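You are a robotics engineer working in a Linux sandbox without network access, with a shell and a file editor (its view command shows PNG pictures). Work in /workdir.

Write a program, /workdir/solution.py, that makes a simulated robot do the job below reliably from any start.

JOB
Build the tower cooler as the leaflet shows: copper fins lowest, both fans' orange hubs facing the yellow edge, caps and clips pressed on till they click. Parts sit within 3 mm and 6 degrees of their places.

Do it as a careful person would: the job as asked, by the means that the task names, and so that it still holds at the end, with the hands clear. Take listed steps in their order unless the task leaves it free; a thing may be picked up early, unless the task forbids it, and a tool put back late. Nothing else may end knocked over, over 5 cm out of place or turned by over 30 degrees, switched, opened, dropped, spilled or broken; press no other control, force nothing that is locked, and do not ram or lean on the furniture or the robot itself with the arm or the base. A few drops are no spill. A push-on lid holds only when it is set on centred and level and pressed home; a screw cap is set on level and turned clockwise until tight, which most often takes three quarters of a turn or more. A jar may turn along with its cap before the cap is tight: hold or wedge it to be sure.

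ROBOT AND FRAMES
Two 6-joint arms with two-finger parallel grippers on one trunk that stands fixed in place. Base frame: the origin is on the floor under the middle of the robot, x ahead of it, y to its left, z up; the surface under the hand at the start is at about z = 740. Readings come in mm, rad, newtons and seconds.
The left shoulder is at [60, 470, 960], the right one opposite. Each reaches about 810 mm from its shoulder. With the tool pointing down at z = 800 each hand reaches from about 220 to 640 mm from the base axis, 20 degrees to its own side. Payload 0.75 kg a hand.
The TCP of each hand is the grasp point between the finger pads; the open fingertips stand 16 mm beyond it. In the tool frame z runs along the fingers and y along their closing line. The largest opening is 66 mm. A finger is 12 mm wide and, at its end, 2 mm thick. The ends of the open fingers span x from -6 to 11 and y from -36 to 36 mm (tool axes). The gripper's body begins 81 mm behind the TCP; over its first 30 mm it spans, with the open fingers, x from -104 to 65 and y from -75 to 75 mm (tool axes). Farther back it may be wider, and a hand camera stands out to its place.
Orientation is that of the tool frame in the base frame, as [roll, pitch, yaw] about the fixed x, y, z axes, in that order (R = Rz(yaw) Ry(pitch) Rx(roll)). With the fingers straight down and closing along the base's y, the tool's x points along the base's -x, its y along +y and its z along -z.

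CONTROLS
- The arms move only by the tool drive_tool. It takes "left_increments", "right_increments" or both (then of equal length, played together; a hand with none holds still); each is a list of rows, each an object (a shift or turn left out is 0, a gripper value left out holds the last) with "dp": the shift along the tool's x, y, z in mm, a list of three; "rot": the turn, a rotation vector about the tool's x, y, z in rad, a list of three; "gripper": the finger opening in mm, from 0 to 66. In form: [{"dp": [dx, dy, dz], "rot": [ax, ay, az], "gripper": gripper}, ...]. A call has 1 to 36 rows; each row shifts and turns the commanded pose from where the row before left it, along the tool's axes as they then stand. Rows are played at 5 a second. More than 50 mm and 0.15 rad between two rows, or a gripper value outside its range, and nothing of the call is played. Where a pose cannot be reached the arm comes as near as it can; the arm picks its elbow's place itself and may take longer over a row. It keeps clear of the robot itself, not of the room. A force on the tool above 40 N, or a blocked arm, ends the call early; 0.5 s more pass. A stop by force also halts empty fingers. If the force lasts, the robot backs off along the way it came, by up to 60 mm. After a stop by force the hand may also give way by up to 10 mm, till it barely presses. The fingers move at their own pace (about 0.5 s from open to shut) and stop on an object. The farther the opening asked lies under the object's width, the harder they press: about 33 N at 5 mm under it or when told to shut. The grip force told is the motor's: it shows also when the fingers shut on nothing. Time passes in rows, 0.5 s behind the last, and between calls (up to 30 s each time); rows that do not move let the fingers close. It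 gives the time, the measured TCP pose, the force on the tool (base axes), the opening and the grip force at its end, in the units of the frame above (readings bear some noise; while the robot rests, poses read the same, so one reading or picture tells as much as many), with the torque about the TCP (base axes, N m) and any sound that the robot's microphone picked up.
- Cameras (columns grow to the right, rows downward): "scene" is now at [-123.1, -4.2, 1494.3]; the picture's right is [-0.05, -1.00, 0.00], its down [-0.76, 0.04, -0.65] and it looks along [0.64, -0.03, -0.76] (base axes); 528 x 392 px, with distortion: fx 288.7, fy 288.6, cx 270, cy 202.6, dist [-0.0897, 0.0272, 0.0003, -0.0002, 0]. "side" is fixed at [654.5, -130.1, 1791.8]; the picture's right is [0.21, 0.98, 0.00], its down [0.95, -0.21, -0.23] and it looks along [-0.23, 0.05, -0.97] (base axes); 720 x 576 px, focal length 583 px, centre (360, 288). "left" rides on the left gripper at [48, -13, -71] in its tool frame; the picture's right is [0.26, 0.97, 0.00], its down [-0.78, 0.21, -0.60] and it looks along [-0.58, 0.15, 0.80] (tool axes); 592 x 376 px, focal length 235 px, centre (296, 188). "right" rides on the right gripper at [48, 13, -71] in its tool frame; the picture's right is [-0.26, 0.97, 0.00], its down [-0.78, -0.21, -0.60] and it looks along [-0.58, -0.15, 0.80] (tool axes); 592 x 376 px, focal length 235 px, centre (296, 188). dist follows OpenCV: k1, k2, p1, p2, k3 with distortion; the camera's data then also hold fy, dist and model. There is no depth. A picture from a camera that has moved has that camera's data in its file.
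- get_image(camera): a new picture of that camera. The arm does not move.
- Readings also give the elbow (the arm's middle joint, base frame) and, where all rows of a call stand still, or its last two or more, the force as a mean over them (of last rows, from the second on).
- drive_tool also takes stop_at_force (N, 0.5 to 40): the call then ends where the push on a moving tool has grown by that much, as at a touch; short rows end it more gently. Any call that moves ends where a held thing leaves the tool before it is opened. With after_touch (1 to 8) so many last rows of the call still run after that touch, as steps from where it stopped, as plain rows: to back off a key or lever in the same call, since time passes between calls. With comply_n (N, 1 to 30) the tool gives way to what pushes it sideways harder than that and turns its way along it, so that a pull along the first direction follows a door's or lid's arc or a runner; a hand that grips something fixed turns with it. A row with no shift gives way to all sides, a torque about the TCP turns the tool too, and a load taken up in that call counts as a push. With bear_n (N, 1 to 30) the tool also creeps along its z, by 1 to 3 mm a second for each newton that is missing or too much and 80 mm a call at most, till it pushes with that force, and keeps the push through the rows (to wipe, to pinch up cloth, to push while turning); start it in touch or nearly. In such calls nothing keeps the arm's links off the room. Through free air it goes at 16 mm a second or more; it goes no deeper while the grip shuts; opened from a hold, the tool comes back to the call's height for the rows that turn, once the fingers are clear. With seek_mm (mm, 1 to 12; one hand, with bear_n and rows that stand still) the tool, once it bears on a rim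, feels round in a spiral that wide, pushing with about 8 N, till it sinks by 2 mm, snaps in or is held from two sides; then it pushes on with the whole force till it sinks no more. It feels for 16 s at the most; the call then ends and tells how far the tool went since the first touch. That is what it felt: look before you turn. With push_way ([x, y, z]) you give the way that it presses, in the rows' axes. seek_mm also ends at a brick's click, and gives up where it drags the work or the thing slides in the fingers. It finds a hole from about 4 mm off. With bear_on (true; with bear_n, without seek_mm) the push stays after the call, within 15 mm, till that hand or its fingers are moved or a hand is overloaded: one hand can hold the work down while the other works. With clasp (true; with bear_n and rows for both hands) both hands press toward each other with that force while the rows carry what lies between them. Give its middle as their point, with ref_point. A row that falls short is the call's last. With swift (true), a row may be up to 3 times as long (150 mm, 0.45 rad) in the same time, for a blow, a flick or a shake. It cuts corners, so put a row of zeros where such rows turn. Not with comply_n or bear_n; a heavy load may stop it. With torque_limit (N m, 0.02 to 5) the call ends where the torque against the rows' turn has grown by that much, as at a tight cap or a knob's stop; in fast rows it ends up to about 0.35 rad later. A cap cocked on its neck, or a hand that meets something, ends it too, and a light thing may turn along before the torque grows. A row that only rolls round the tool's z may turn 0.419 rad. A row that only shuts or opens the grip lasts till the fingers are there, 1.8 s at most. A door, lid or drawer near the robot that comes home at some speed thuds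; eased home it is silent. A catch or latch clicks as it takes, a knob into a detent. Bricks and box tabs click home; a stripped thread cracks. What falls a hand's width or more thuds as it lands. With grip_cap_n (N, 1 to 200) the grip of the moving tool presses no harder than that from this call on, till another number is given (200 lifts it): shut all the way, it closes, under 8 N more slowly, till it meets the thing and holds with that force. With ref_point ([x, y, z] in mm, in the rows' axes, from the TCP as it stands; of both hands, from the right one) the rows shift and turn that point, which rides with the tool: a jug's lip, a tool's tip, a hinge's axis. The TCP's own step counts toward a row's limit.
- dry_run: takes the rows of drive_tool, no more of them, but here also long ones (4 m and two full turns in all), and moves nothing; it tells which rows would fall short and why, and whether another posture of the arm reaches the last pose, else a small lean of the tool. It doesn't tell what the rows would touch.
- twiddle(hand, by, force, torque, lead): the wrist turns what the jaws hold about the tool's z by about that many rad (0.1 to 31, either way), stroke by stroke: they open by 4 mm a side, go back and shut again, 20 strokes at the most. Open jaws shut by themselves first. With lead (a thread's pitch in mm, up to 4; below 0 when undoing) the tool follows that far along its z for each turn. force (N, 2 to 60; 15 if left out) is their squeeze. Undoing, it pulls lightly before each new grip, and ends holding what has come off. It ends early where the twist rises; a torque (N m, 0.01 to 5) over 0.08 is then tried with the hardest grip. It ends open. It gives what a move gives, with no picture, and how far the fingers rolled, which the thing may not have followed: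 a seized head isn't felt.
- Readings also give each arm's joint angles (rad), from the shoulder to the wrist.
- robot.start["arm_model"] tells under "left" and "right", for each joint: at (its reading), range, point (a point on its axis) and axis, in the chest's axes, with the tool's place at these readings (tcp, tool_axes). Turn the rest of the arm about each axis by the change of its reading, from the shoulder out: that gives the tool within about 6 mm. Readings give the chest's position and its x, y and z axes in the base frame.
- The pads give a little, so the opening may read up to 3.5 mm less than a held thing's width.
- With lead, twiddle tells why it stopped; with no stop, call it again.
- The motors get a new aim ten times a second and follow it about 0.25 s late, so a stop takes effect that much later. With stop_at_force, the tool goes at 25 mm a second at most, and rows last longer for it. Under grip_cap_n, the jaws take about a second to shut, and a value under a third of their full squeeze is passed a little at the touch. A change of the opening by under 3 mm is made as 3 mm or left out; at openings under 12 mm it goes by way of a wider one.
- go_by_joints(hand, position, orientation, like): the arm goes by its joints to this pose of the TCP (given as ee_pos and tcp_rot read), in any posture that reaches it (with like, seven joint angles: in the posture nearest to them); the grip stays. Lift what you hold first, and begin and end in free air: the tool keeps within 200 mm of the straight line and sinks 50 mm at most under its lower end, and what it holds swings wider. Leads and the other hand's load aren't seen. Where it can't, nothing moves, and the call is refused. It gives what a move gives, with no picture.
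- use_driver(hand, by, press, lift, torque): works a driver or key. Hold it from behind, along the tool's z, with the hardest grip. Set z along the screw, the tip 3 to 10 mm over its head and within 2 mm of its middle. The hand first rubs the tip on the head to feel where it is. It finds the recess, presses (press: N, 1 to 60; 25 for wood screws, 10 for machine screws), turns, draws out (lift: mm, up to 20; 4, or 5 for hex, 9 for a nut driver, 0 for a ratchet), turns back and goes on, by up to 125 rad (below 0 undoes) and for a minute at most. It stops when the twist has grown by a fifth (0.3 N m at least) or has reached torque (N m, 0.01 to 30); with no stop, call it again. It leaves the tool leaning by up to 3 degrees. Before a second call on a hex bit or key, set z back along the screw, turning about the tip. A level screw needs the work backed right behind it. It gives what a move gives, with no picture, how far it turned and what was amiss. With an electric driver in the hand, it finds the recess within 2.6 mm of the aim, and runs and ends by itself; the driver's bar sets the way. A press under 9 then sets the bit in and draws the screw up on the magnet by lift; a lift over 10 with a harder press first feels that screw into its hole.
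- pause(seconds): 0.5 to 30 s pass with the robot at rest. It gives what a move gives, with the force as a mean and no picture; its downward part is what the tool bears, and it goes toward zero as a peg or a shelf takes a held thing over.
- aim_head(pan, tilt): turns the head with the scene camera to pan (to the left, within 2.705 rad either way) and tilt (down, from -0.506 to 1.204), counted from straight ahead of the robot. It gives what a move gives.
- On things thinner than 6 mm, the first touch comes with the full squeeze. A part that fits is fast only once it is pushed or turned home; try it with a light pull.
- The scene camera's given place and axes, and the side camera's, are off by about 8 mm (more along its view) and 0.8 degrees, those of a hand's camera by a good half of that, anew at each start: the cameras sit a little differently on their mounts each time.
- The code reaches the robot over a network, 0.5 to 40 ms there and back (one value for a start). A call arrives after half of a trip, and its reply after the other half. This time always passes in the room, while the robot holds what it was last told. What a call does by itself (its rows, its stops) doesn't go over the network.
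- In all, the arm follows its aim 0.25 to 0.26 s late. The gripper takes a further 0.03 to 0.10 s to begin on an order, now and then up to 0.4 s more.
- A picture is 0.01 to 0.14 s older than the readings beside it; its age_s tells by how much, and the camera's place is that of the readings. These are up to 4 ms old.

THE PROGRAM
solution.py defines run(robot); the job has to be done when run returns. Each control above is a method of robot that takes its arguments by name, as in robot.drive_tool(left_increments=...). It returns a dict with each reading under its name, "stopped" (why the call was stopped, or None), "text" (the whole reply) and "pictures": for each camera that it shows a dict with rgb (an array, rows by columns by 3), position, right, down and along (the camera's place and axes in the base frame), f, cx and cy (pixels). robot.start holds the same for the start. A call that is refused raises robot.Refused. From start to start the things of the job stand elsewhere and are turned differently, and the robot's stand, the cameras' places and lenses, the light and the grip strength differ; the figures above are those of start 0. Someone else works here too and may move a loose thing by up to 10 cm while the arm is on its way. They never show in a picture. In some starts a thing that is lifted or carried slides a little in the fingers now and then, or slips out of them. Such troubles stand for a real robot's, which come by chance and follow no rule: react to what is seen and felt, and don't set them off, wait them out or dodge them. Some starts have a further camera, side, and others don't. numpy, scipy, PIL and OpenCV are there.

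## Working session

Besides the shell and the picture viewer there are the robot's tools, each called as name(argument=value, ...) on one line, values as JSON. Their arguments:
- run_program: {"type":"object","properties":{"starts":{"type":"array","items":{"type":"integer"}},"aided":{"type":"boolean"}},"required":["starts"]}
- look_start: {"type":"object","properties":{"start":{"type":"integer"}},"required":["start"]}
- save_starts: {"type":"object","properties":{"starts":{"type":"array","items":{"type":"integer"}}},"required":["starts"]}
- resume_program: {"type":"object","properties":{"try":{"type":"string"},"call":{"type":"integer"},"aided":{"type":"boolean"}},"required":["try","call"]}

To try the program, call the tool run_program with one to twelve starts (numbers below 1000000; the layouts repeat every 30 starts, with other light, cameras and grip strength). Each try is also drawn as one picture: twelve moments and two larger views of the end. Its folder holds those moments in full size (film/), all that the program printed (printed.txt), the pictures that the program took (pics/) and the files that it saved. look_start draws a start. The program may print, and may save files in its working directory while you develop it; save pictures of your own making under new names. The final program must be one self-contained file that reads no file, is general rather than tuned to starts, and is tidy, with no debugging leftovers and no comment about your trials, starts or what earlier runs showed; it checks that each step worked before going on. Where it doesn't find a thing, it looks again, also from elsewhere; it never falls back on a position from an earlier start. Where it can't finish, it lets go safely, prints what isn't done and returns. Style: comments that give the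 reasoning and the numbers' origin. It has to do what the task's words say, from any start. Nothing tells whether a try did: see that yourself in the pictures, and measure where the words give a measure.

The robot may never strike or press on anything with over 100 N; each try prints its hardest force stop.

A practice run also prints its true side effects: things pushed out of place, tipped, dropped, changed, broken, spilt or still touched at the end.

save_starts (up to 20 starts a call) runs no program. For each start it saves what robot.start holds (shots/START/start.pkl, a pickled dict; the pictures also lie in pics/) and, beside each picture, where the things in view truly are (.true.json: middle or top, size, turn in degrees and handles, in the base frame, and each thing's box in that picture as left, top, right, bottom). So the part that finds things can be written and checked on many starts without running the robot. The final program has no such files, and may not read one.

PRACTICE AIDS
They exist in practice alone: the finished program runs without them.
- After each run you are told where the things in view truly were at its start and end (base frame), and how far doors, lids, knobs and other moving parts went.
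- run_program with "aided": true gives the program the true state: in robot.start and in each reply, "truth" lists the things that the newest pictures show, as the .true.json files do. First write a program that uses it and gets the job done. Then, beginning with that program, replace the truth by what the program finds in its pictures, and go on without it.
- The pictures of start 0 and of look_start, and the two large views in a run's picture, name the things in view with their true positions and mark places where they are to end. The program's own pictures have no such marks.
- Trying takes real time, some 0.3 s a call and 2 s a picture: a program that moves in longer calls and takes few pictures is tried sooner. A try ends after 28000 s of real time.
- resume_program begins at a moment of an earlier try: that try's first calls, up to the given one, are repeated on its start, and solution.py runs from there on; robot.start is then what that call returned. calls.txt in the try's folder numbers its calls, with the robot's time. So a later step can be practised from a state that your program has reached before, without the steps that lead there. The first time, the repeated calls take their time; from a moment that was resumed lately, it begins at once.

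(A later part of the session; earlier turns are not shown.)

```bash
cd /workdir; wc -l src/*.py; cut -c1-220 runs/034_start21/debug.txt | head -120
```

```text
    88 src/a_geom.py
    93 src/b_shape.py
   146 src/c_parts.py
   200 src/d_picture.py
   263 src/e_arm.py
   232 src/f_sight.py
   160 src/g_world.py
   242 src/h_bench.py
   303 src/i_plan.py
   316 src/j_skills.py
   147 src/k_site.py
   234 src/l_fitting.py
   114 src/m_job.py
    11 src/z_run.py
  2549 total
 752 [('fan', array([ 619.73, -298.47,  887.77]))]
 752   STEP 13 fan
 759    examine fan [ 549.03 -258.79  746.39] 92 [(0.79, 1), (0.92, 698), (0.92, 27)] 1.39
 763    examine fan [ 722.28 -605.54  788.86] 22 [(0.68, 0)] 0.0
 769    examine fan [ 545.7  -259.21  750.47] 90 [(0.84, 3), (0.91, 1), (0.9, 0)] 1.37
 769    push along fan [-19.37  -0.    35.    -0.     0.    -0.  ]
 781    examine fan [ 562.53 -230.37  751.55] 90 [(0.79, 14), (0.87, 10), (0.91, 2)] 1.39
 781    push along fan [40.    0.    0.13  0.   -0.    0.  ]
 793    examine fan [ 563.37 -191.62  750.75] 90 [(0.87, 1), (0.87, 1), (0.93, 1)] 1.37
 793    push along fan [ 35.62   0.   -18.21   0.    -0.    -0.  ]
 805    examine fan [ 547.53 -165.    750.6 ] 90 [(0.88, 1), (0.88, 1), (0.94, 0)] 1.37
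 805    push along fan [-36.4   -0.    16.58   0.     0.     0.  ]
 817    examine fan [ 563.54 -193.7   750.53] 90 [(0.88, 1), (0.87, 0), (0.93, 0)] 1.37
 817    push along fan [-36.87   0.    15.51   0.    -0.    -0.  ]
 829    examine fan [ 580.34 -222.37  750.22] 90 [(0.87, 1), (0.88, 1), (0.94, 0)] 1.37
 829    push along fan [ 37.34  -0.   -14.34   0.    -0.    -0.  ]
 841    examine fan [ 567.12 -199.23  750.4 ] 90 [(0.86, 1), (0.87, 0), (0.95, 1)] 1.37
 841    push along fan [-39.33  -0.    -7.28  -0.    -0.     0.  ]
 853    examine fan [ 567.34 -238.45  750.1 ] 90 [(0.88, 1), (0.88, 0), (0.92, 0)] 1.37
 853    push along fan [39.13 -0.    8.28  0.   -0.   -0.  ]
 865    examine fan [ 567.14 -207.16  750.14] 90 [(0.86, 1), (0.86, 0), (0.93, 1)] 1.37
 865    push along fan [-38.21  -0.    11.83  -0.     0.     0.  ]
 877    examine fan [ 588.38 -240.65  750.01] 90 [(0.86, 1), (0.88, 1), (0.94, 1)] 1.37
 877    push along fan [38.6  0.  10.5  0.  -0.   0. ]
 889    examine fan [ 588.32 -212.06  750.27] 90 [(0.86, 1), (0.88, 0), (0.94, 1)] 1.37
 889    push along fan [-38.23  -0.   -11.76   0.     0.    -0.  ]
 901    examine fan [ 589.13 -246.93  749.89] 90 [(0.88, 1), (0.88, 1), (0.95, 1)] 1.37
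 901    push along fan [-29.61  -0.    26.89   0.     0.     0.  ]
 913    examine fan [ 620.5  -265.62  749.98] 90 [(0.87, 1), (0.89, 1), (0.93, 2)] 1.36
 913    push along fan [ 30.46   0.   -25.93  -0.     0.     0.  ]
 925    examine fan [ 593.26 -244.98  749.96] 89 [(0.86, 2), (0.89, 1), (0.92, 1)] 1.37
 925    push along fan [ -7.88   0.   -39.22   0.     0.     0.  ]
 937    examine fan [ 578.23 -216.44  750.44] 89 [(0.86, 1), (0.89, 1), (0.94, 1)] 1.37
 937    push along fan [ 8.22 -0.   39.15  0.    0.    0.  ]
 943 FAIL a fan has fallen and cannot be set right
 950 built 13 cpu 17
```

```bash
cd /workdir; cat src/j_skills.py | cut -c1-200 | head -520
```

```text
# ======================================================================================
# Handling: taking a part, setting it down, and getting it into a hand that can put it on.
# ======================================================================================
ROLL_PRESS, ROLL_CAP = 12, 14


class Handler(Planner):
    def regard_load(self, arm):
        """Measure how the part sits in the fingers.  They centre it and square it up along their closing
        line, but it may have slid between them or swung about that line; that is believed only on good evidence."""
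        kind, picture, tool = arm.load.kind, self.look(arm), arm.pose
        back = inv(arm.taken)

        def fitted(start, expected, spread, reaches):
            return picture.fit(SHAPES[kind], tool @ start, prior_in(back[:3, :3], spread, carry(back, TIP)), reaches, expected=tool @ expected)

        # A clip's ends are hidden or out of the picture, so where it was taken counts for more.
        fit = fitted(arm.grasp, arm.taken, (0.5, 0.4, 0.7, 0.01, 0.007, 0.02) if kind == "clip" else (1.5, 0.4, 0.7, 0.01, 0.015, 0.02), (4, 2.5, 1.5))
        print("   load", kind, round(fit.share, 2), round(fit.seen), offset(arm.grasp, inv(tool) @ fit.pose) * (1, 1, 1, 57, 57, 57))
        least = fit.share + 0.1
        for x, z, swing in lattice((0, -5, 5), (0, 4, -4), (0, -7, 7, -15, 15, -26, 26)):
            if least > 0.97:
                break
            start = shift(*TIP + (x, 0, z)) @ turn(y=swing * DEG) @ shift(*-TIP) @ inv(back)
            other = fitted(start, start, (3, 0.4, 1.5, 0.01, 0.06, 0.02), (7, 4, 2.5, 1.5))
            merit = other.share - (abs(x) + abs(z)) / 200 - abs(swing) / 400
            if merit > least and other.seen > 0.6 * fit.seen:
                fit, least, arm.taken = other, merit, inv(tool) @ other.pose
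                print("   LOAD", kind, round(fit.share, 2), round(fit.seen), offset(arm.grasp, inv(tool) @ fit.pose) * (1, 1, 1, 57, 57, 57))
        if fit.share < 0.4:
            raise Trouble("the %s sits oddly in the fingers" % kind)
        arm.grasp, arm.picture = inv(tool) @ fit.pose, picture
        return picture

    def reach_for(self, arm, part, grip, above=20):
        """Look, come nearer and look again, go down and shut the fingers.  Returns the part's pose in the tool frame."""
        planned, place = part.pose, middle(part)
        self.other(arm).park()
        arm.travel(arm.drawn_in(shift(z=above - 20) @ part.pose @ grip.tool @ shift(15, 0, -70)), grip=grip.opening)
        if not self.measure(self.look(arm), part, 14, (-8, 0, 8)):
            raise self.lose(part)
        if part.kind == "cap":      # from this far, its place is sure but not how it lies
            part.pose = shift(*middle(part) - place) @ planned
        arm.move(arm.drawn_in(shift(z=above) @ part.pose @ grip.tool))
        if not self.measure(self.look(arm), part, 5):
            raise self.lose(part)
        if part.kind == "cap" and part.pose[:3, 2] @ planned[:3, 2] < 0.97:
            raise Trouble("the cap lies otherwise than it seemed")
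        T = part.pose @ grip.tool
        part.failed.append(grip.tool)
        for height in (above - 8, 4):
            arm.move(arm.drawn_in(shift(z=height) @ T), pace=10)
        arm.move(T, pace=10, free=False)
        if (arm.pose - T)[2, 3] > 1.5:
            arm.move(shift(z=-1) @ T, pace=10, free=False)
        if (arm.pose - T)[2, 3] > 3.5:
            raise self.missed(part, "met something beside")
        miss = offset(T, arm.pose)
        arm.set_grip(0)
        print("   pick", part.kind, arm.side, "pitch %.0f skew %.0f" % (grip.pitch / DEG, grip.skew / DEG), "miss", miss[:3], "width", arm.opening, grip.hold.width, arm.reply[arm.side + "_grasp_force"
        # The pads give, so the opening reads up to 3.5 mm less than the width; more, and a part has jammed askew.
        if not max(grip.hold.width - 4, 0.8) < arm.opening < grip.hold.width + (0.6 if grip.skew else 2):
            if part.kind == "cap" and arm.opening < 1:      # it stands lower than it seemed
                part.pose = shift(z=TABLE + 6 - middle(part)[2]) @ part.pose
            arm.set_grip(grip.opening)
            raise self.missed(part, "missed")
        part.failed.pop()
        return shift(-miss[0], 0, -miss[2]) @ grip.held

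    def missed(self, part, how):
        """Another grip is tried next.  If that fails too, the part is looked at afresh from several sides."""
        if len(part.failed) % 2 == 0:
            self.lose(part)
        return Trouble("the fingers %s the %s" % (how, part.kind))

    def pick(self, arm, part, grip):
        arm.take(part, grip, self.reach_for(arm, part, grip))
        self.take_away(part)
        arm.move(arm.drawn_in(shift(z=25) @ arm.pose), pace=8)
        self.regard_load(arm)

    def let_go(self, arm, spare):
        arm.load = None
        arm.set_grip(min(WIDEST, arm.hold.width + spare))

    def put(self, arm, goal):
        """Set the load down on the mat and see that it lies there."""
        part = arm.load
        self.other(arm).park()
        arm.travel(shift(z=22) @ goal @ inv(arm.grasp))
        with contextlib.suppress(Trouble):      # however it sits, it has to be set down
            self.regard_load(arm)
        T = goal @ inv(arm.grasp)
        arm.move(shift(z=6) @ T, pace=10)
        arm.move(shift(z=-2) @ T, pace=5, free=False)
        miss = (arm.pose @ arm.grasp - goal)[:3, 3]
        print("   put miss", miss)
        if miss[2] > 4:
            self.mat &= ~footprint(part.kind, goal, 12)
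            raise Trouble("something lies where the %s was to go" % part.kind)
        part.lay(shift(*miss[:2]) @ goal, True, on_mat(part.kind, tilt_of(goal)))
        if part.kind == "cap":
            part.pose = cap_at((*middle(part)[:2], TABLE + 6), tilt_of(goal), heading(goal, 1) - np.pi / 2)
        arm.relax()
        self.loose.append(part)
        self.let_go(arm, 12)
        arm.move(shift(z=22) @ T, pace=12)
        if not self.measure(self.look(arm), part, 8, (-6, 0, 6)):
            raise self.lose(part)

    def clear(self, way, reserved=NOWHERE, depth=0):
        """Set aside one of the things that hinder this way; whether there was any."""
        hindrances = self.lying_on(way.part) + way.blockers
        if hindrances:
            self.set_aside(hindrances[0], reserved | footprint(way.part.kind, way.part.pose, 30), depth + 1)
        return bool(hindrances)

    def move_part(self, part, find_goals, pitches=ANY_PITCH, reserved=NOWHERE, depth=0):
        """Take a part to the best of the places that find_goals() lists; whether there was a way."""
        for _ in range(5 if depth < 4 else 0):
            way = self.plan(part, find_goals(), 25, pitches)
            if way is None:
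                break
            if not self.clear(way, reserved, depth):
                self.pick(way.arm, part, way.grip)
                self.put(way.arm, way.goal)
                return True
        return False

    def set_aside(self, part, reserved, depth=0):
        """Move a part to a free place outside the reserved cells."""
        rest = on_mat(part.kind, tilt_of(part.pose))
        if not any(self.move_part(part, lambda: self.handy_spots(part, rest, reserved, arm), ANY_PITCH, reserved, depth) for arm in self.arms[::-1]):
            raise Trouble("no way to set the %s aside" % part.kind)

    def relay(self, part, finals):
        """Set a part down where one of these (cost, arm, grip) can take it."""
        finals = sorted((final for final in finals if final[0] < np.inf), key=lambda final: final[0])
        for count in (10, 60):
            few = [final for arm in self.arms for final in [f for f in finals if f[1] is arm][:count]]
            if few and self.move_part(part, lambda: self.relay_spots(part, few)):
                return
        if not self.nudge(part):
            self.set_right(part)

    def push_along(self, way):
        """Push a part with the shut fingertips."""
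        arm, (start, end) = way.arm, way.grip
        print("   push along", way.part.kind, offset(way.part.pose, way.goal) * (1, 1, 1, 57, 57, 57))
        self.other(arm).park()
        arm.travel(shift(z=25) @ start, grip=0)
        for height in (12, 5, 1):
            arm.move(shift(z=height) @ start, pace=10)
        arm.move(shift(z=1) @ end, pace=6, free=False)
        arm.move(arm.drawn_in(shift(z=25) @ end), pace=10)
        self.take_away(way.part)
        way.part.pose = way.goal
        self.loose.append(way.part)

    def nudge(self, part):
        """Push a part at the edge of reach so that it comes nearer or turns to where it can be gripped;
        whether there was a way."""
        way = self.best_push(self.nearest_arm(middle(part)), part)
        if way is not None and not self.clear(way):
            self.push_along(way)
            if not self.measure(self.view(way.arm, middle(part), 230) or self.look(way.arm), part, 25, range(-30, 31, 6)):
                raise self.lose(part)
        return way is not None

    def roll_up(self, way):
        """A fan that lies flat, or a cradle that lies upside down, is too wide for the fingers.  So one of
        them bears on its top, which lets the other press on its side, and they roll it over its far edge."""
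        arm, part, (edge, hand) = way.arm, way.part, way.grip
        print("   roll up", arm.side, edge[:3, 3], heading(edge) / DEG, hand[:3, 2], round(way.cost))
        edge = inv(part.pose) @ edge
        self.other(arm).park()
        arm.travel(arm.drawn_in(shift(z=50) @ part.pose @ edge @ hand), grip=WIDEST)
        self.measure(self.look(arm), part, 10, (-4, 0, 4))
        edge = part.pose @ edge
        part.failed.append(edge @ hand)
        for aside, height in ((3, 20), (3, 6), (-2, 2), (0, -ROLL_PRESS)):
            arm.move(edge @ shift(0, aside, height) @ hand, pace=10 if height > 5 else 4, free=height > 5)
        try:
            arm.set_grip(0, grip_cap_n=ROLL_CAP)      # any harder, and the upper finger slides
            for angles in (ROLL[1:2] - 4 * DEG, ROLL[2:3] - 4 * DEG, ROLL[2:]):
                arm.move(*(edge @ turn(x=angle) @ shift(z=-ROLL_PRESS) @ hand for angle in angles), free=False)
                print("   rolled", arm.opening, arm.reply[arm.side + "_force"])
        finally:
            self.lose(part)
            arm.relax()
            arm.set_grip(WIDEST, grip_cap_n=200)
        arm.move(arm.drawn_in(arm.pose @ shift(z=-60)), pace=10)

    def set_right(self, part):
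        """One step toward making a part that fell awkwardly lie so that it can be gripped."""
        flat = part.kind in ("fan", "cradle") and np.ptp(corners_of(part.kind, part.pose)[:, 2]) < 40 and middle(part)[2] < TABLE + 35
        roll = self.best_roll(part) if flat else None
        way = roll or self.best_shove(part)
        if way is None:
            raise Failure("the %s has fallen where it cannot be taken" % part.kind)
        if self.clear(way):
            return
        if roll:
            return self.roll_up(way)
        part.failed.append(way.grip[0])
        self.push_along(way)
        self.lose(part)

    def turn_cap(self, cap):
        """Give a cap a quarter turn toward upright: take it with the hand leaning one way, and set it
        down with the hand leaning the other way.  It rocks the last 10 degrees by itself."""
        rest = shift(z=1) @ on_mat("cap", tilt_of(cap.pose) - 80)
        if not self.move_part(cap, lambda: self.handy_spots(cap, rest), STEEP):
            self.relay(cap, [(cost, self.arms[1], grip) for cost, grip in grips(cap, STEEP[:1], False)])

    def fetch(self, kind, goals, rise):
        """Take a part of this kind in a grip with which it can go to one of the goals: (arm, goal)."""
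        for _ in range(10):
            parts = sorted((part for part in self.loose if part.kind == kind), key=lambda part: norm(part.pose[:3, 3] - self.core.pose[:3, 3]))
            upright = [part for part in parts if tilt_of(part.pose) == 0]
            ways = [way for way in (self.plan(part, goals, rise, GENTLE, True) for part in upright) if way]
            if ways:
                way = min(ways, key=lambda way: way.cost + 80 * len(self.lying_on(way.part)))
                if not self.clear(way):
                    self.pick(way.arm, way.part, way.grip)
                    return way.arm, way.goal
            elif upright:
                self.relay(upright[0], [(cost + self.best_goal(arm, grip.held, grip.hold.width, goals, rise)[0], arm, grip)
                                        for cost, grip in grips(upright[0], GENTLE, True) if not grip.skew for arm in self.arms])
            elif kind == "cap":
                self.turn_cap(parts[0])
            else:
                taken = self.fetch_lying_clip(parts, goals, rise)
                if taken:
                    return taken
        raise Trouble("no way to take the %s" % kind)

    # ---- turning a clip upright between the two hands
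    def fetch_lying_clip(self, clips, goals, rise):
        """Returns (arm, goal), or None after a step that only prepares the way."""
        def last_leg(taker):
            options = [(abs(pitch) + self.best_goal(taker, grip.held, OVER_BAR.width, goals, rise)[0], grip)
                       for pitch in GENTLE for grip in (Grip(OVER_BAR, flip, pitch * DEG) for flip in (0, np.pi))]
            return sorted((option for option in options if option[0] < np.inf), key=lambda option: option[0])[:3]

        onward = {giver: last_leg(self.other(giver)) for giver in self.arms}
        givers = [giver for giver in self.arms if onward[giver]]
        ways = [Way(cost + onward[giver][0][0] + 80 * len(self.lying_on(clip)), clip, giver, grip, None, blockers)
                for giver in givers for clip in clips for cost, grip, blockers in self.picks(giver, clip, GENTLE, True)]
        for way in sorted(ways, key=lambda way: way.cost)[:8]:
            _, pose, grip = self.meeting(way.arm, way.grip.held, onward[way.arm])
            if pose is not None:
                if self.clear(way):
                    return None
                self.pick(way.arm, way.part, way.grip)
                self.hand_over(way.arm, pose, grip)
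                taker = self.other(way.arm)
                return taker, self.best_goal(taker, grip.held, OVER_BAR.width, goals, rise)[1]
        return self.relay(clips[0], [(cost + onward[giver][0][0], giver, grip) for giver in givers
                                     for cost, grip in grips(clips[0], GENTLE, True) if not grip.skew and grip.hold.cost < 6])

    def meeting(self, giver, held, options):
        """Where the other hand can take the clip over with one of these (cost, grip): (cost, the clip's pose, grip)."""
        taker, best = self.other(giver), (np.inf, None, None)
        giving = carry(inv(held), hand_points(22))
        for cost, grip in options:
            if cKDTree(giving).query(carry(grip.tool, hand_points(grip.opening)))[0].min() < 9:
                continue
            # The giver's fingers should not stand between the taker's camera and the socket.
            cost += 10 * (carry(grip.held @ inv(held), TIP)[0] > 0)
            for yaw, roll, _ in lattice(np.arange(0, 360, 20), (35, 45, 55), 0):
                axes = turn(z=yaw * DEG) @ turn(y=roll * DEG)
                # Each hand keeps to its own side.
                if (axes @ (inv(held) - grip.tool))[1, 2] * np.sign(giver.shoulder[1]) < -1.1:
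                    for place in lattice((330, 380, 430), (-80, 0, 80), TABLE + 210):
                        pose = shift(*place) @ axes
                        T, U = pose @ inv(held), pose @ grip.tool
                        if giver.reaches(T, 25) and taker.reaches(U, 25):
                            total = cost + posture_cost(giver, T) + posture_cost(taker, U) + abs(roll - 45) / 5 + abs(place[1]) / 40
                            best = min(best, (total, pose, grip), key=lambda item: item[0])
        return best

    def hand_over(self, giver, pose, grip):
        """One hand holds the clip out, turned by half a right angle, and the other takes it from
        the side that is to be its top."""
        taker, clip = self.other(giver), giver.load
        print("   meeting", giver.side, pose[:3, 3], heading(pose) / DEG, lean(pose) / DEG)
        giver.travel(pose @ inv(giver.grasp))
        self.regard_load(giver)
        pose = giver.pose @ giver.grasp
        # From afar the taker sees both ends of the bar.  The giver's fingers keep it square about its x.
        taker.travel(pose @ grip.tool @ shift(22, 0, -85), grip=grip.opening)
        for spread, slides in (((4, 4, 3, 0.008, 0.025, 0.06), (0, -6, 6)), ((1.5, 0.4, 0.5, 0.003, 0.01, 0.02), (0,))):
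            picture = taker.look()
            fit = max((picture.fit(SHAPES["clip"], pose @ shift(y=slide), spread, (10, 6, 4, 2.5, 1.5), [(finger_shape(giver.opening), giver.pose)], pose)
                       for slide in slides), key=lambda fit: fit.share)
            print("   sees", round(fit.share, 2), round(fit.seen), offset(pose, fit.pose) * (1, 1, 1, 57, 57, 57))
            if fit.share > 0.45:
                pose = fit.pose
            taker.move(pose @ grip.tool @ shift(z=-20), pace=15)
        T = pose @ grip.tool
        for back in (12, 7, 3, 0):
            taker.move(T @ shift(z=-back), pace=8)
        miss = offset(T, taker.pose)
        taker.set_grip(0)
        print("   took", miss * (1, 1, 1, 57, 57, 57), taker.opening)
        if not -4 < taker.opening - grip.hold.width < 2:
            taker.set_grip(grip.opening)
            raise Trouble("the handover missed")
        taker.take(clip, grip, shift(-miss[0], 0, -miss[2]) @ grip.held)
        self.let_go(giver, 12)
        giver.move(giver.pose @ shift(z=-60), pace=15)
        giver.park()
        self.regard_load(taker)
```

```bash
cd /workdir; cat src/i_plan.py | cut -c1-200
```

```text
# ======================================================================================
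# Planning: which hand takes a part, and how.  An upright tool is best.  Swinging the tips
# outward (pitch) gains up to 150 mm of reach; a grip askew turns the part as the fingers shut.
# ======================================================================================
TIP_HALF_WIDTH = 5.0
GENTLE = (0, 8, 15, 22, -10, -20)                       # degrees of pitch for putting a part on
ANY_PITCH = GENTLE + (29, 35, 40, 45, 50, 55, -30, -40)
STEEP = (45, 40, -40)                                   # the most that keeps the hand's body off the mat
ROLL = np.arange(0, 85, 12) * DEG                       # a fan stands up by itself from 73 degrees on
Way = collections.namedtuple("Way", "cost part arm grip goal blockers")


class Hold:
    """A place to pinch a part: a frame with the fingertips at its origin, the closing line along
    y and the hand along z.  Only a `true` hold is good enough for putting the part on."""

    def __init__(self, frame, width, cost=0.0, skews=(0,), true=False, spare=14.0, beyond=0.0, circular=False):
        self.frame, self.width, self.cost, self.skews, self.true = frame, width, cost, skews, true
        self.spare = spare          # how much wider the fingers open
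        self.beyond = beyond        # how far pitched tips pass the place
        self.circular = circular    # whether every skew is as good as none


OVER_BAR = Hold(shift(z=17.5) @ turn(z=90 * DEG), 10, true=True)      # a clip from above


def holds(part):
    askew, lying = (0, 12, -12, 24, -24, 34, -34), turn(y=-90 * DEG)
    if part.kind == "core":     # low down, or a pull would tip it: the copper block, a tab, a pair of rods or one rod
        found = [Hold(shift(x, 0, z), 39, abs(x) / 3, spare=16) for x, z in ((0, 23), (12, 22), (-12, 22), (22, 21), (-22, 21), (30, 21), (-30, 21))]
        found += [Hold(shift(x, 0, 17.5), 23.6, 20, spare=16) for x in (-53, 53)]
        found += [Hold(shift(0, y, 36) @ turn(z=90 * DEG), 40, 20, spare=10, beyond=5) for y in (-12, 12)]
        return found + [Hold(shift(x, y, 34) @ turn(z=np.arctan2(y, x) + a * DEG), 6, 25, spare=9, beyond=5)
                        for x, y in PIPES + POSTS for a in (-70, -50, -25, 0, 25, 50, 70)]
    if part.kind == "fan":
        return [Hold(shift(x, 0, 72), 25, abs(x), askew + (46, -46), x == 0, 20) for x in (0, 15, -15, 28, -28)]
    if part.kind == "cap":
        return [{0: Hold(shift(z=4), 12, 0, range(-90, 90, 15), True, circular=True),
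                 90: Hold(shift(4.8, 0, 6) @ lying, 12, beyond=1.5),
                 180: Hold(shift(z=8.3) @ turn(y=np.pi), 12, 0, range(0, 360, 20), circular=True)}[tilt_of(part.pose)]]
    if part.kind == "clip":
        if tilt_of(part.pose) == 0:
            return [OVER_BAR]
        across = lying @ turn(z=90 * DEG)       # the bar beside the socket, the bar with the socket, or the socket
        return ([Hold(shift(3, y, 19.35) @ across, 9.3, 5 + abs(abs(y) - 33), askew + (46, -46), True) for y in (-33, 33, -27, 27, -39, 39)]
                + [Hold(shift(3, 0, 12) @ across, 24, 0, askew[:3]), Hold(shift(3, 0, 6) @ lying, 12, 25, askew[:5]),
                   Hold(shift(2, 0, 2) @ lying, 12, 35, askew[:5])])
    floor = POCKET_FLOOR if part.kind == "cradle" else 0.0
    found = [Hold(shift(x, 0, floor + 2), 44.1, abs(x), askew, abs(x) < 20) for x in (0, 12, -12, 27, -27)]
    if part.kind == "cradle":   # or one of its walls
        found += [Hold(shift(0, y, floor + 3), 3, 45, askew + (46, -46)) for y in (-49.5, 49.5)]
        found += [Hold(shift(x, y, floor + 3) @ turn(z=90 * DEG), 3.6, 55, askew[:3]) for x in (-42.3, 42.3) for y in (-35, 35)]
    return found


class Grip:
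    """A hold with a turn of the hand.  `tool` is the hand's pose in the part's frame as the
    fingers shut, and `held` the part's pose in the tool frame afterwards."""

    def __init__(self, hold, flip, pitch=0.0, skew=0.0):
        self.hold, self.pitch, self.skew = hold, pitch, 0.0 if hold.circular else skew
        frame = hold.frame @ shift(hold.beyond * np.sign(pitch) * np.cos(flip), 0, TIP_HALF_WIDTH * abs(np.sin(pitch)))
        self.tool = frame @ pointing_down(flip + skew, pitch) @ shift(*-TIP)
        self.held = inv(frame @ pointing_down(flip, pitch) @ shift(*-TIP))
        self.opening = min(WIDEST, hold.width / np.cos(self.skew) + 2 * TIP_HALF_WIDTH * abs(np.tan(self.skew)) + hold.spare)


def grips(part, pitches, true):
    """(cost, grip), cheapest first."""
    options = [(hold.cost + abs(pitch) * (1 + (pitch < 0) / 4) + 1.5 * abs(skew) * (not hold.circular), hold, flip, pitch, skew)
               for hold in holds(part) if hold.true or not true
               for skew in hold.skews if hold.circular or not true or abs(skew) <= 12
               for flip in (0, np.pi) for pitch in pitches]
    options.sort(key=lambda option: option[0])
    return ((cost, Grip(hold, flip, pitch * DEG, skew * DEG)) for cost, hold, flip, pitch, skew in options)


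def posture_cost(arm, T):
    """A stretched arm or a wrist near its stops leaves little room for corrections."""
    q = arm.joints_for(T)
    return max(0.0, arm.stretch(T) - REACH + 25) / 3 + 2 * abs(q[5]) + 10 * max(0.0, abs(q[5]) - 2.3) + 3 * abs(q[3])


def can_work(arm, T, rise):
    """Whether the hand gets to a pose and straight up from it."""
    return arm.reaches(T, 6) and arm.reaches(shift(z=rise) @ T, 4) and abs(arm.joints_for(T)[5] - arm.joints_for(shift(z=rise) @ T)[5]) < 1


def ground_points(kind, pose):
    """Points about 12 mm apart under a part that lies square to the axes."""
    corners = corners_of(kind, pose)
    return lattice(*(np.linspace(a, b, int((b - a) / 12) + 2) for a, b in zip(corners.min(0)[:2], corners.max(0)[:2])), 0)


def half_size(kind, pose):
    """A level frame on the mat under a part's middle, and the part's half length and half width in it."""
    frame = shift(*centre_of(kind, pose)[:2], TABLE + 2) @ turn(z=heading(pose, level_axis(pose)))
    return frame, np.abs(carry(inv(frame), corners_of(kind, pose))).max(0) * (1, 1, 0)


def pushed(kind, pose, point, stroke):
    """Where a part ends if a point of it is pushed along.  The friction under it is taken to act
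    on a ring at the mean distance of its underside from its middle."""
    frame, half = half_size(kind, pose)
    centre, spread, move = frame[:3, 3], half @ half / 3.5, np.eye(4)
    for _ in range(8):
        pivot = carry(move, centre)
        lever = np.cross(UP, carry(move, point) - pivot)
        spin = lever @ stroke / 8 / (spread + lever @ lever)
        move = shift(*pivot + stroke / 8 - spin * lever) @ turn(z=spin) @ shift(*-pivot) @ move
    return move @ pose


def lies_on(upper, lower):
    """Whether lifting one part would disturb another.  Between two that only touch, a small
    or a higher one counts as the upper."""
    def rank(part):
        return part.kind in ("cap", "clip"), middle(part)[2]

    if "core" in (upper.kind, lower.kind) or norm(upper.pose[:3, 3] - lower.pose[:3, 3]) > 130 or rank(upper) <= rank(lower):
        return False
    points = carry(upper.pose, SHAPES[upper.kind].edges[:, :3])
    return any(SHAPES[lower.kind].depth(carry(inv(lower.pose), points - rise * UP)).max() > 0 for rise in (4, 10, 20))


class Planner(Bench):
    def in_the_way(self, T, opening, but=None, margin=2.0, under=()):
        """The parts that the hand would touch on coming down to pose T; None if it would touch the
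        bench, or if its body would come low over things that are not known."""
        points, body = carry(T, hand_points(opening)), carry(T, HAND_BODY)
        unknown = ~self.mat[cells(body[body[:, 2] < TABLE + 26])]
        if points[:, 2].min() < TABLE - 1.5 or body[:, 2].min() < TABLE + 9 or unknown.sum() > 0.1 * len(unknown):
            return None
        touched = []
        for part in self.standing(but):
            near = points[(norm(points[:, :2] - part.pose[:2, 3], axis=1) < 95) & (points[:, 2] < CRUISE)]
            near = np.vstack([near + rise * UP for rise in (0, 5, 12)])
            if len(near) and self.shape_of(part).depth(carry(inv(part.pose), near)).max() > (1.0 if part in under else -margin):
                touched.append(part)
        return touched

    def lying_on(self, part):
        return [p for p in self.loose if p is not part and lies_on(p, part)]

    def picks(self, arm, part, pitches=ANY_PITCH, true=False, limit=14):
        """The arm's cheapest ways to take a part: (cost, grip, parts to clear away first)."""
        found, shape = [], self.shape_of(part)
        if norm(part.pose[:2, 3] - arm.shoulder[:2]) > REACH + HAND:
            return found
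        under = [p for p in self.loose if p is not part and lies_on(part, p)] + [self.core] * int(part.pose[2, 3] > TABLE + 20)
        for cost, grip in grips(part, pitches, true):
            T = part.pose @ grip.tool
            if (not can_work(arm, T, 25) or shape.depth(carry(grip.tool, hand_points(grip.opening))).max() > -1.0
                    or (part is self.core and not clears_rods(grip.tool, grip.opening))):
                continue
            blockers = self.in_the_way(T, grip.opening, part, under=under)
            if blockers is not None and not set(blockers) & {self.core, *under}:
                failures = sum(norm(offset(tool, grip.tool) * (1, 1, 1, 20, 20, 20)) < 8 for tool in part.failed)
                found.append((cost + posture_cost(arm, T) + 80 * len(blockers) + 25 * failures, grip, blockers))
                if sum(not blockers for _, _, blockers in found) >= limit:
                    break
        return sorted(found, key=lambda pick: pick[0])

    def best_goal(self, arm, held, width, goals, rise, part=None, bound=np.inf):
        """Of the goals (cost, pose), cheapest first, the best for a part held this way: (cost, pose)."""
        best, tool = (bound, None), inv(held)
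        for cost, goal in goals:
            T = goal @ tool
            if cost >= best[0]:
                break
            if T[2, 2] < -0.55 and can_work(arm, T, rise) and cost + posture_cost(arm, T) < best[0]:
                if self.in_the_way(T, width + 6, part, 0.3) == []:
                    best = cost + posture_cost(arm, T), goal
        return best

    def plan(self, part, goals, rise, pitches=ANY_PITCH, true=False):
        """The cheapest way to bring a part to one of the goals, or None."""
        best, way = np.inf, None
        for arm in self.arms:
            for cost, grip, blockers in self.picks(arm, part, pitches, true, 40 if true else 14):
                more, goal = self.best_goal(arm, grip.held, grip.hold.width, goals, rise, part, best - cost)
                if goal is not None:
                    best, way = cost + more, Way(cost + more, part, arm, grip, goal, blockers)
        return way

    def best_push(self, arm, part):
        """The push that does most to bring a grip within reach, or None.  The fingertips' lower corner goes
        beside the part, or into one of its holes.  In place of a grip, this way has the hand's two poses."""
        def stretch(pose):
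            return min(arm.stretch(pose @ tool) for tool in tools)

        tools = [Grip(hold, flip, 45 * DEG).tool for hold in holds(part) for flip in (0, np.pi)]
        frame, half = half_size(part.kind, part.pose)
        inward, room = unit((arm.shoulder - frame[:3, 3]) * (1, 1, 0)), self.room([part])
        contacts = [(carry(frame, (normal + along * np.cross(UP, normal)) * half), -frame[:3, :3] @ normal, back)
                    for normal in np.array([(1, 0, 0), (0, 1, 0), (-1, 0, 0), (0, -1, 0)]) for along in (-0.8, 0, 0.8) for back in (9, 15)]
        if part.kind not in ("fan", "clip", "cap"):
            deck = CRADLE_DECK if part.kind == "cradle" else PLATE
            contacts += [(carry(part.pose, (x, y, deck - 3.5)), inward, 0) for x, y in PIPES + POSTS]
        best = Way(stretch(part.pose) - 4, *[None] * 5)
        for (point, way, back), stroke, pitch in itertools.product(contacts, (50, 30, 15), np.array((0, 29, 35, 40, 44, 48)) * DEG):
            pose = pushed(part.kind, part.pose, point, stroke * way)
            if stretch(pose) < best.cost and room[cells(corners_of(part.kind, pose))].min() > 3 and (back or pitch):
                T = pointing_down(np.arctan2(-inward[1], -inward[0]), pitch) @ shift(*-TIP - (TIP_HALF_WIDTH, 0, 0))
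                start, end = shift(*point - back * way) @ T, shift(*point + stroke * way) @ T
                if can_work(arm, start, 25) and arm.reaches(end, 3):
                    near = self.in_the_way(start, 0, None if back else part), self.in_the_way(end, 0, part)
                    if None not in near and not {part, self.core} & {*near[0], *near[1]}:
                        way_there = Way(stretch(pose) + 5 * len(near[0] + near[1]), part, arm, (start, end), pose, near[0] + near[1])
                        best = min(best, way_there, key=lambda option: option.cost)
        return best if best.part and corners_of(part.kind, part.pose)[:, 2].min() < TABLE + 4 else None

    def best_roll(self, part):
        """The best way to roll a part that lies flat up onto an edge, or None.  In place of a grip,
        it has the frame of that edge and the hand's pose in it."""
        (frame, half), top = half_size(part.kind, part.pose), corners_of(part.kind, part.pose)[:, 2].max()
        thickness, room, ways = 25 if part.kind == "fan" else 22, self.room([part]), []
        for quarter, flip, pitch, arm in itertools.product(range(4), (0, np.pi), (0, 12, 24, 35, -15), self.arms):
            width, length = np.roll(half[:2], quarter)
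            edge = shift(z=top - thickness - frame[2, 3]) @ frame @ turn(z=quarter * np.pi / 2) @ shift(y=-length)
            # One fingertip goes 11 mm down the side, and the other as far across the top as it can.
            hand = (shift(0, 2 * length, thickness - 11) @ turn(x=-10 * DEG) @ shift(0, -31.5, TIP_HALF_WIDTH * abs(np.sin(pitch * DEG)))
                    @ pointing_down(flip, pitch * DEG) @ shift(*-TIP))
            poses = [edge @ turn(x=angle) @ hand for angle in ROLL]
            if (can_work(arm, poses[0], 35) and all(arm.reaches(T, 12) for T in poses)
                    and np.abs(np.diff([arm.joints_for(T) for T in poses], axis=0)).max() < 0.5):
                near = [self.in_the_way(T, WIDEST, part) for T in poses]
                landing = room[cells(carry(edge, lattice(np.linspace(-width, width, 5), (-10, -20, -32), 0)))].min()
                if None not in near and self.core not in sum(near, []):
                    near, failures = list(set(sum(near, []))), sum(norm(offset(T, poses[0])) < 15 for T in part.failed)
                    cost = abs(pitch) + length + max(posture_cost(arm, T) for T in poses) + 150 * (landing < 2) + 80 * len(near) + 25 * failures
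                    ways.append(Way(cost, part, arm, (edge, hand), None, near))
        return min(ways, key=lambda way: way.cost, default=None)

    def best_shove(self, part):
        """The best push that knocks a part over the right way or off what it leans on, or (if it lies flat)
        toward an open place within easy reach; or None.  Its grip is as with best_push."""
        points, room, ways = carry(part.pose, SHAPES[part.kind].edges[:, :3]), self.room([part]), []
        top = points[points[:, 2] > points[:, 2].max() - 6]
        face = part.pose[:3, {"fan": 1, "clip": 0}.get(part.kind, 2)]
        for angle in np.arange(0, 360, 30) * DEG:
            way = np.array([np.cos(angle), np.sin(angle), 0])
            point = top.mean(0) + ((top - top.mean(0)) @ way).min() * way
            point[2] = top[:, 2].max() - 6
            # A cradle has to fall onto its underside.
            falls = -face @ way if part.kind == "cradle" and face[2] > -0.5 else abs(face @ way)
            there = middle(part) + 60 * way
            cost = -200 * falls - 2 * min(room[cells(there)], 70) + min(norm((there - arm.shoulder)[:2]) for arm in self.arms) / 3
            for arm, pitch in itertools.product(self.arms, np.array((0, 20, 35, 45)) * DEG):
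                T = pointing_down(np.arctan2(*(point - arm.shoulder)[1::-1]), pitch) @ shift(*-TIP)
                start, end = shift(*point - 16 * way) @ T, shift(*point + 40 * way) @ T
                if can_work(arm, start, 25) and arm.reaches(end, 3):
                    near = self.in_the_way(start, 0), self.in_the_way(end, 0, part)
                    if None not in near and not {part, self.core} & {*near[0], *near[1]}:
                        failures = sum(norm(offset(T, start)) < 15 for T in part.failed)
                        ways.append(Way(cost + 30 * pitch + 80 * (len(near[0] + near[1]) + failures), part, arm, (start, end),
                                        shift(*40 * way) @ part.pose, near[0] + near[1]))
        return min(ways, key=lambda way: way.cost, default=None)

    # ---- room on the mat
    def room(self, but=(), reserved=NOWHERE):
        """For each cell, the distance to the nearest thing, if the parts in `but` were gone."""
        bare = self.mat.copy()
        for part in but:
            bare |= footprint(part.kind, part.pose, 12 if part.kind in ("fan", "core") else 8)
        for part in self.standing():
            if part not in but:
                bare &= ~footprint(part.kind, part.pose, 12 if part.kind in ("fan", "core") else 0)
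        return CELL * cv2.distanceTransform((bare & ~reserved).astype(np.uint8), cv2.DIST_L2, 5)

    def spots(self, part, rest, reserved=NOWHERE):
        """All (cost, pose) at which a part can rest on bare mat; it is better with room around it, and near by."""
        outline, room, found = ground_points(part.kind, rest), self.room(reserved=reserved), []
        places = lattice(np.arange(270, 620, 10), np.arange(-450, 300, 10), 0)
        for yaw in np.arange(0, 360, 20) * DEG:
            spare, pose = room[cells(places[:, None] + carry(turn(z=yaw), outline))].min(1), turn(z=yaw) @ rest
            costs = 2 * np.maximum(22 - spare, 0) + norm(places[:, :2] - part.pose[:2, 3], axis=1) / 50
            found += [(cost, shift(*place) @ pose) for cost, place in zip(costs[spare >= 8], places[spare >= 8])]
        return found

    def handy_spots(self, part, rest, reserved=NOWHERE, arm=None):
        """The best of those spots that an upright hand (the right one, if none is named) reaches easily."""
        shoulder = (arm or self.arms[1]).shoulder[:2]
        spots = [(cost + max(norm(pose[:2, 3] - shoulder) - 500, 0) / 3, pose) for cost, pose in self.spots(part, rest, reserved)]
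        return sorted(spots, key=lambda spot: spot[0])[:900]

    def relay_spots(self, part, finals):
        """The best spots at which one of these (cost, arm, grip) can take a part."""
        spots = self.spots(part, on_mat(part.kind, tilt_of(part.pose)))
        poses = np.array([pose for _, pose in spots]).reshape(-1, 4, 4)
        first = self.nearest_arm(part.pose[:3, 3])
        base = np.maximum(norm(poses[:, :2, 3] - first.shoulder[:2], axis=1) - 540, 0) / 3 + [cost for cost, _ in spots]
        options, goals = [], {}
        for cost, arm, grip in finals:
            stretch = norm((poses @ grip.tool @ (0, 0, -HAND, 1))[:, :3] - arm.shoulder, axis=1)
            options += [(cost + base[k] + max(stretch[k] - REACH + 40, 0) / 2, k, arm, grip) for k in np.flatnonzero(stretch < REACH - 15)]
        for cost, k, arm, grip in sorted(options, key=lambda option: option[0])[:3000]:
            T = poses[k] @ grip.tool
            if len(goals) < 300 and k not in goals and arm.reaches(T, 20) and self.in_the_way(T, grip.opening, part, 5) == []:
                goals[k] = cost + posture_cost(arm, T), poses[k]
        return sorted(goals.values(), key=lambda goal: goal[0])
```

```bash
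cd /workdir; cat exp/e64.py | cut -c1-200; cat exp/e65.py; cat dev/off.py
```

```text
def run(robot):
    r = Logged(robot); b = load_state(r, 27, 21, 752); a = b.arms[1]
    def fan():
        r.get_image(camera='right'); return [(t['centre'], t['yaw']) for t in r.truth if t['name']=='cooler fan' and t['centre'][2]<800][0]
    pose = shift(548,-252,752.5) @ turn(y=0) @ inv(FAN_FACE)
    def refit(pose):
        c = carry(pose, FAN_FACE[:3,3]); pic = b.view(a, c, 230)
        f = pic.find(SHAPES['fan'], [shift(*c[:2], 752.5) @ turn(z=k*DEG) @ inv(FAN_FACE) for k in range(-45,45,6)], 50, np.diag(np.array([10,1.5,10,.004,.1,.004])**-2.), [])
        return f.pose
    try:
      for name, w, depth, press, cap, sgn in (('D8', 63, 11, 7, 8, 1), ('D14', 63, 11, 11, 14, 1), ('D20', 63, 11, 17, 20, 1), ('D8', 63, 11, 12, 8, 1)):
        pose = refit(pose); C = pose @ FAN_FACE; c = C[:3,3]; yaw = heading(pose)
        E = shift(*c*(1,1,0) + TABLE*UP) @ turn(z=yaw) @ shift(y=-40*sgn)
        al = np.arcsin(depth/w)
        def tool(th, press=0, up=0, back=0):
            return shift(z=up) @ E @ shift(y=sgn*back) @ turn(x=sgn*th*DEG) @ shift(0, 80*sgn, 25-depth) @ turn(x=-al*sgn) @ shift(y=-w/2*sgn) @ shift(z=-press) @ pointing_down(0, 0*DEG) @ shift(*-TIP
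        a.travel(tool(0, up=35, back=3), grip=66); a.move(tool(0, up=6, back=3)); a.move(tool(0, up=2, back=-2), pace=4, free=False); a.move(tool(0, press), pace=4, free=False)
        r.drive_tool(right_increments=[{'dp':[0,0,0], 'gripper': 0}]*4, grip_cap_n=cap); a.read(r.pause(seconds=0.5)); a.grip = 0
        print(name, 'start', a.opening, a.reply['right_force'], fan())
        for lo, hi in ((0, 8), (8, 20), (20, 45), (45, 65), (65, 84)):
            poses = [tool(th, press) for th in np.linspace(lo, hi, 4)[1:]]
            try: a.move(*poses, pace=25, free=False)
            except Trouble as t: print(t)
            f = fan(); print(name, hi, (offset(poses[-1], a.pose)*(1,1,1,57,57,57))[1:4].round(), a.opening, a.reply['right_force'], f[0])
            if hi > 10 and f[0][2] < 754: break
        r.drive_tool(right_increments=[{'dp':[0,0,0], 'gripper': 66}]*3, grip_cap_n=200); a.move(a.pose@shift(z=-40), pace=10)
        if fan()[0][2] > 770: break
    except Exception: print(traceback.format_exc())
    r.save()
def run(robot):
    r = Logged(robot); b = load_state(r, 27, 21, 752); print([(p.kind, p.pose[:3,3]) for p in b.lost]); job(r, b, 14, survey=False)
"""offline helpers: from off import *"""
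import sys,os,glob,time,pickle,traceback,builtins
os.chdir('/tmp')
for f in sorted(glob.glob('/workdir/src/[a-y]_*.py'))+['/workdir/exp/logger.py']: exec(compile(open(f).read(),f,'exec'))
print=builtins.print
def states(run,st): return sorted(int(f.split('_')[-1][:-4]) for f in glob.glob('/workdir/runs/%03d_start%d/state_*.pkl'%(run,st)))
def matpic(b,name='/workdir/v/mat.png',extra=()):
    im=np.dstack([b.mat*90,b.mat*130,b.mat*60]).astype(np.uint8)
    for p in b.standing(): im[footprint(p.kind,p.pose)]=(255,255,255) if p.kind!='core' else (0,140,255)
    for pts in extra: im[cells(pts)]=(0,0,255)
    im=im.transpose(1,0,2)[::-1,::-1]
    cv2.imwrite(name,cv2.resize(im,None,fx=CELL*0.9,fy=CELL*0.9,interpolation=cv2.INTER_NEAREST))
def getpic(run,st,n,b):
    """the Picture of call n, with the arm's state set"""
    L=pickle.load(open('/workdir/runs/%03d_start%d/log.pkl'%(run,st),'rb')); e=L[n-1]; side=e['kw']['camera']; arm=b.arms[side=='right']
    d=dict(e['out']['pictures'][side]); d['rgb']=cv2.imdecode(np.frombuffer(d['rgb'],np.uint8),1)
    arm.opening=next(f['out'][side+'_gripper_width'] for f in L[n-1::-1] if side+'_gripper_width' in f['out'])
    class R:
        def get_image(s,camera): return {'pictures':{side:d}}
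    arm.robot=R(); return arm,arm.look(),e['out'].get('truth')
def overlay(pic,items,k=2):
    im=cv2.resize(np.ascontiguousarray(pic.rgb[:,:,::-1]),None,fx=k,fy=k,interpolation=cv2.INTER_CUBIC)
    for (shape,pose),col in zip(items,[(0,255,255),(0,255,0),(255,0,255),(255,255,0)]*3):
        e=pic.edges_of(shape,pose,whole=True)
        for p in (pic.project(carry(pose,e[:,:3]))+0.5)*k: cv2.circle(im,(int(p[0]),int(p[1])),1,col,-1)
    return im
```

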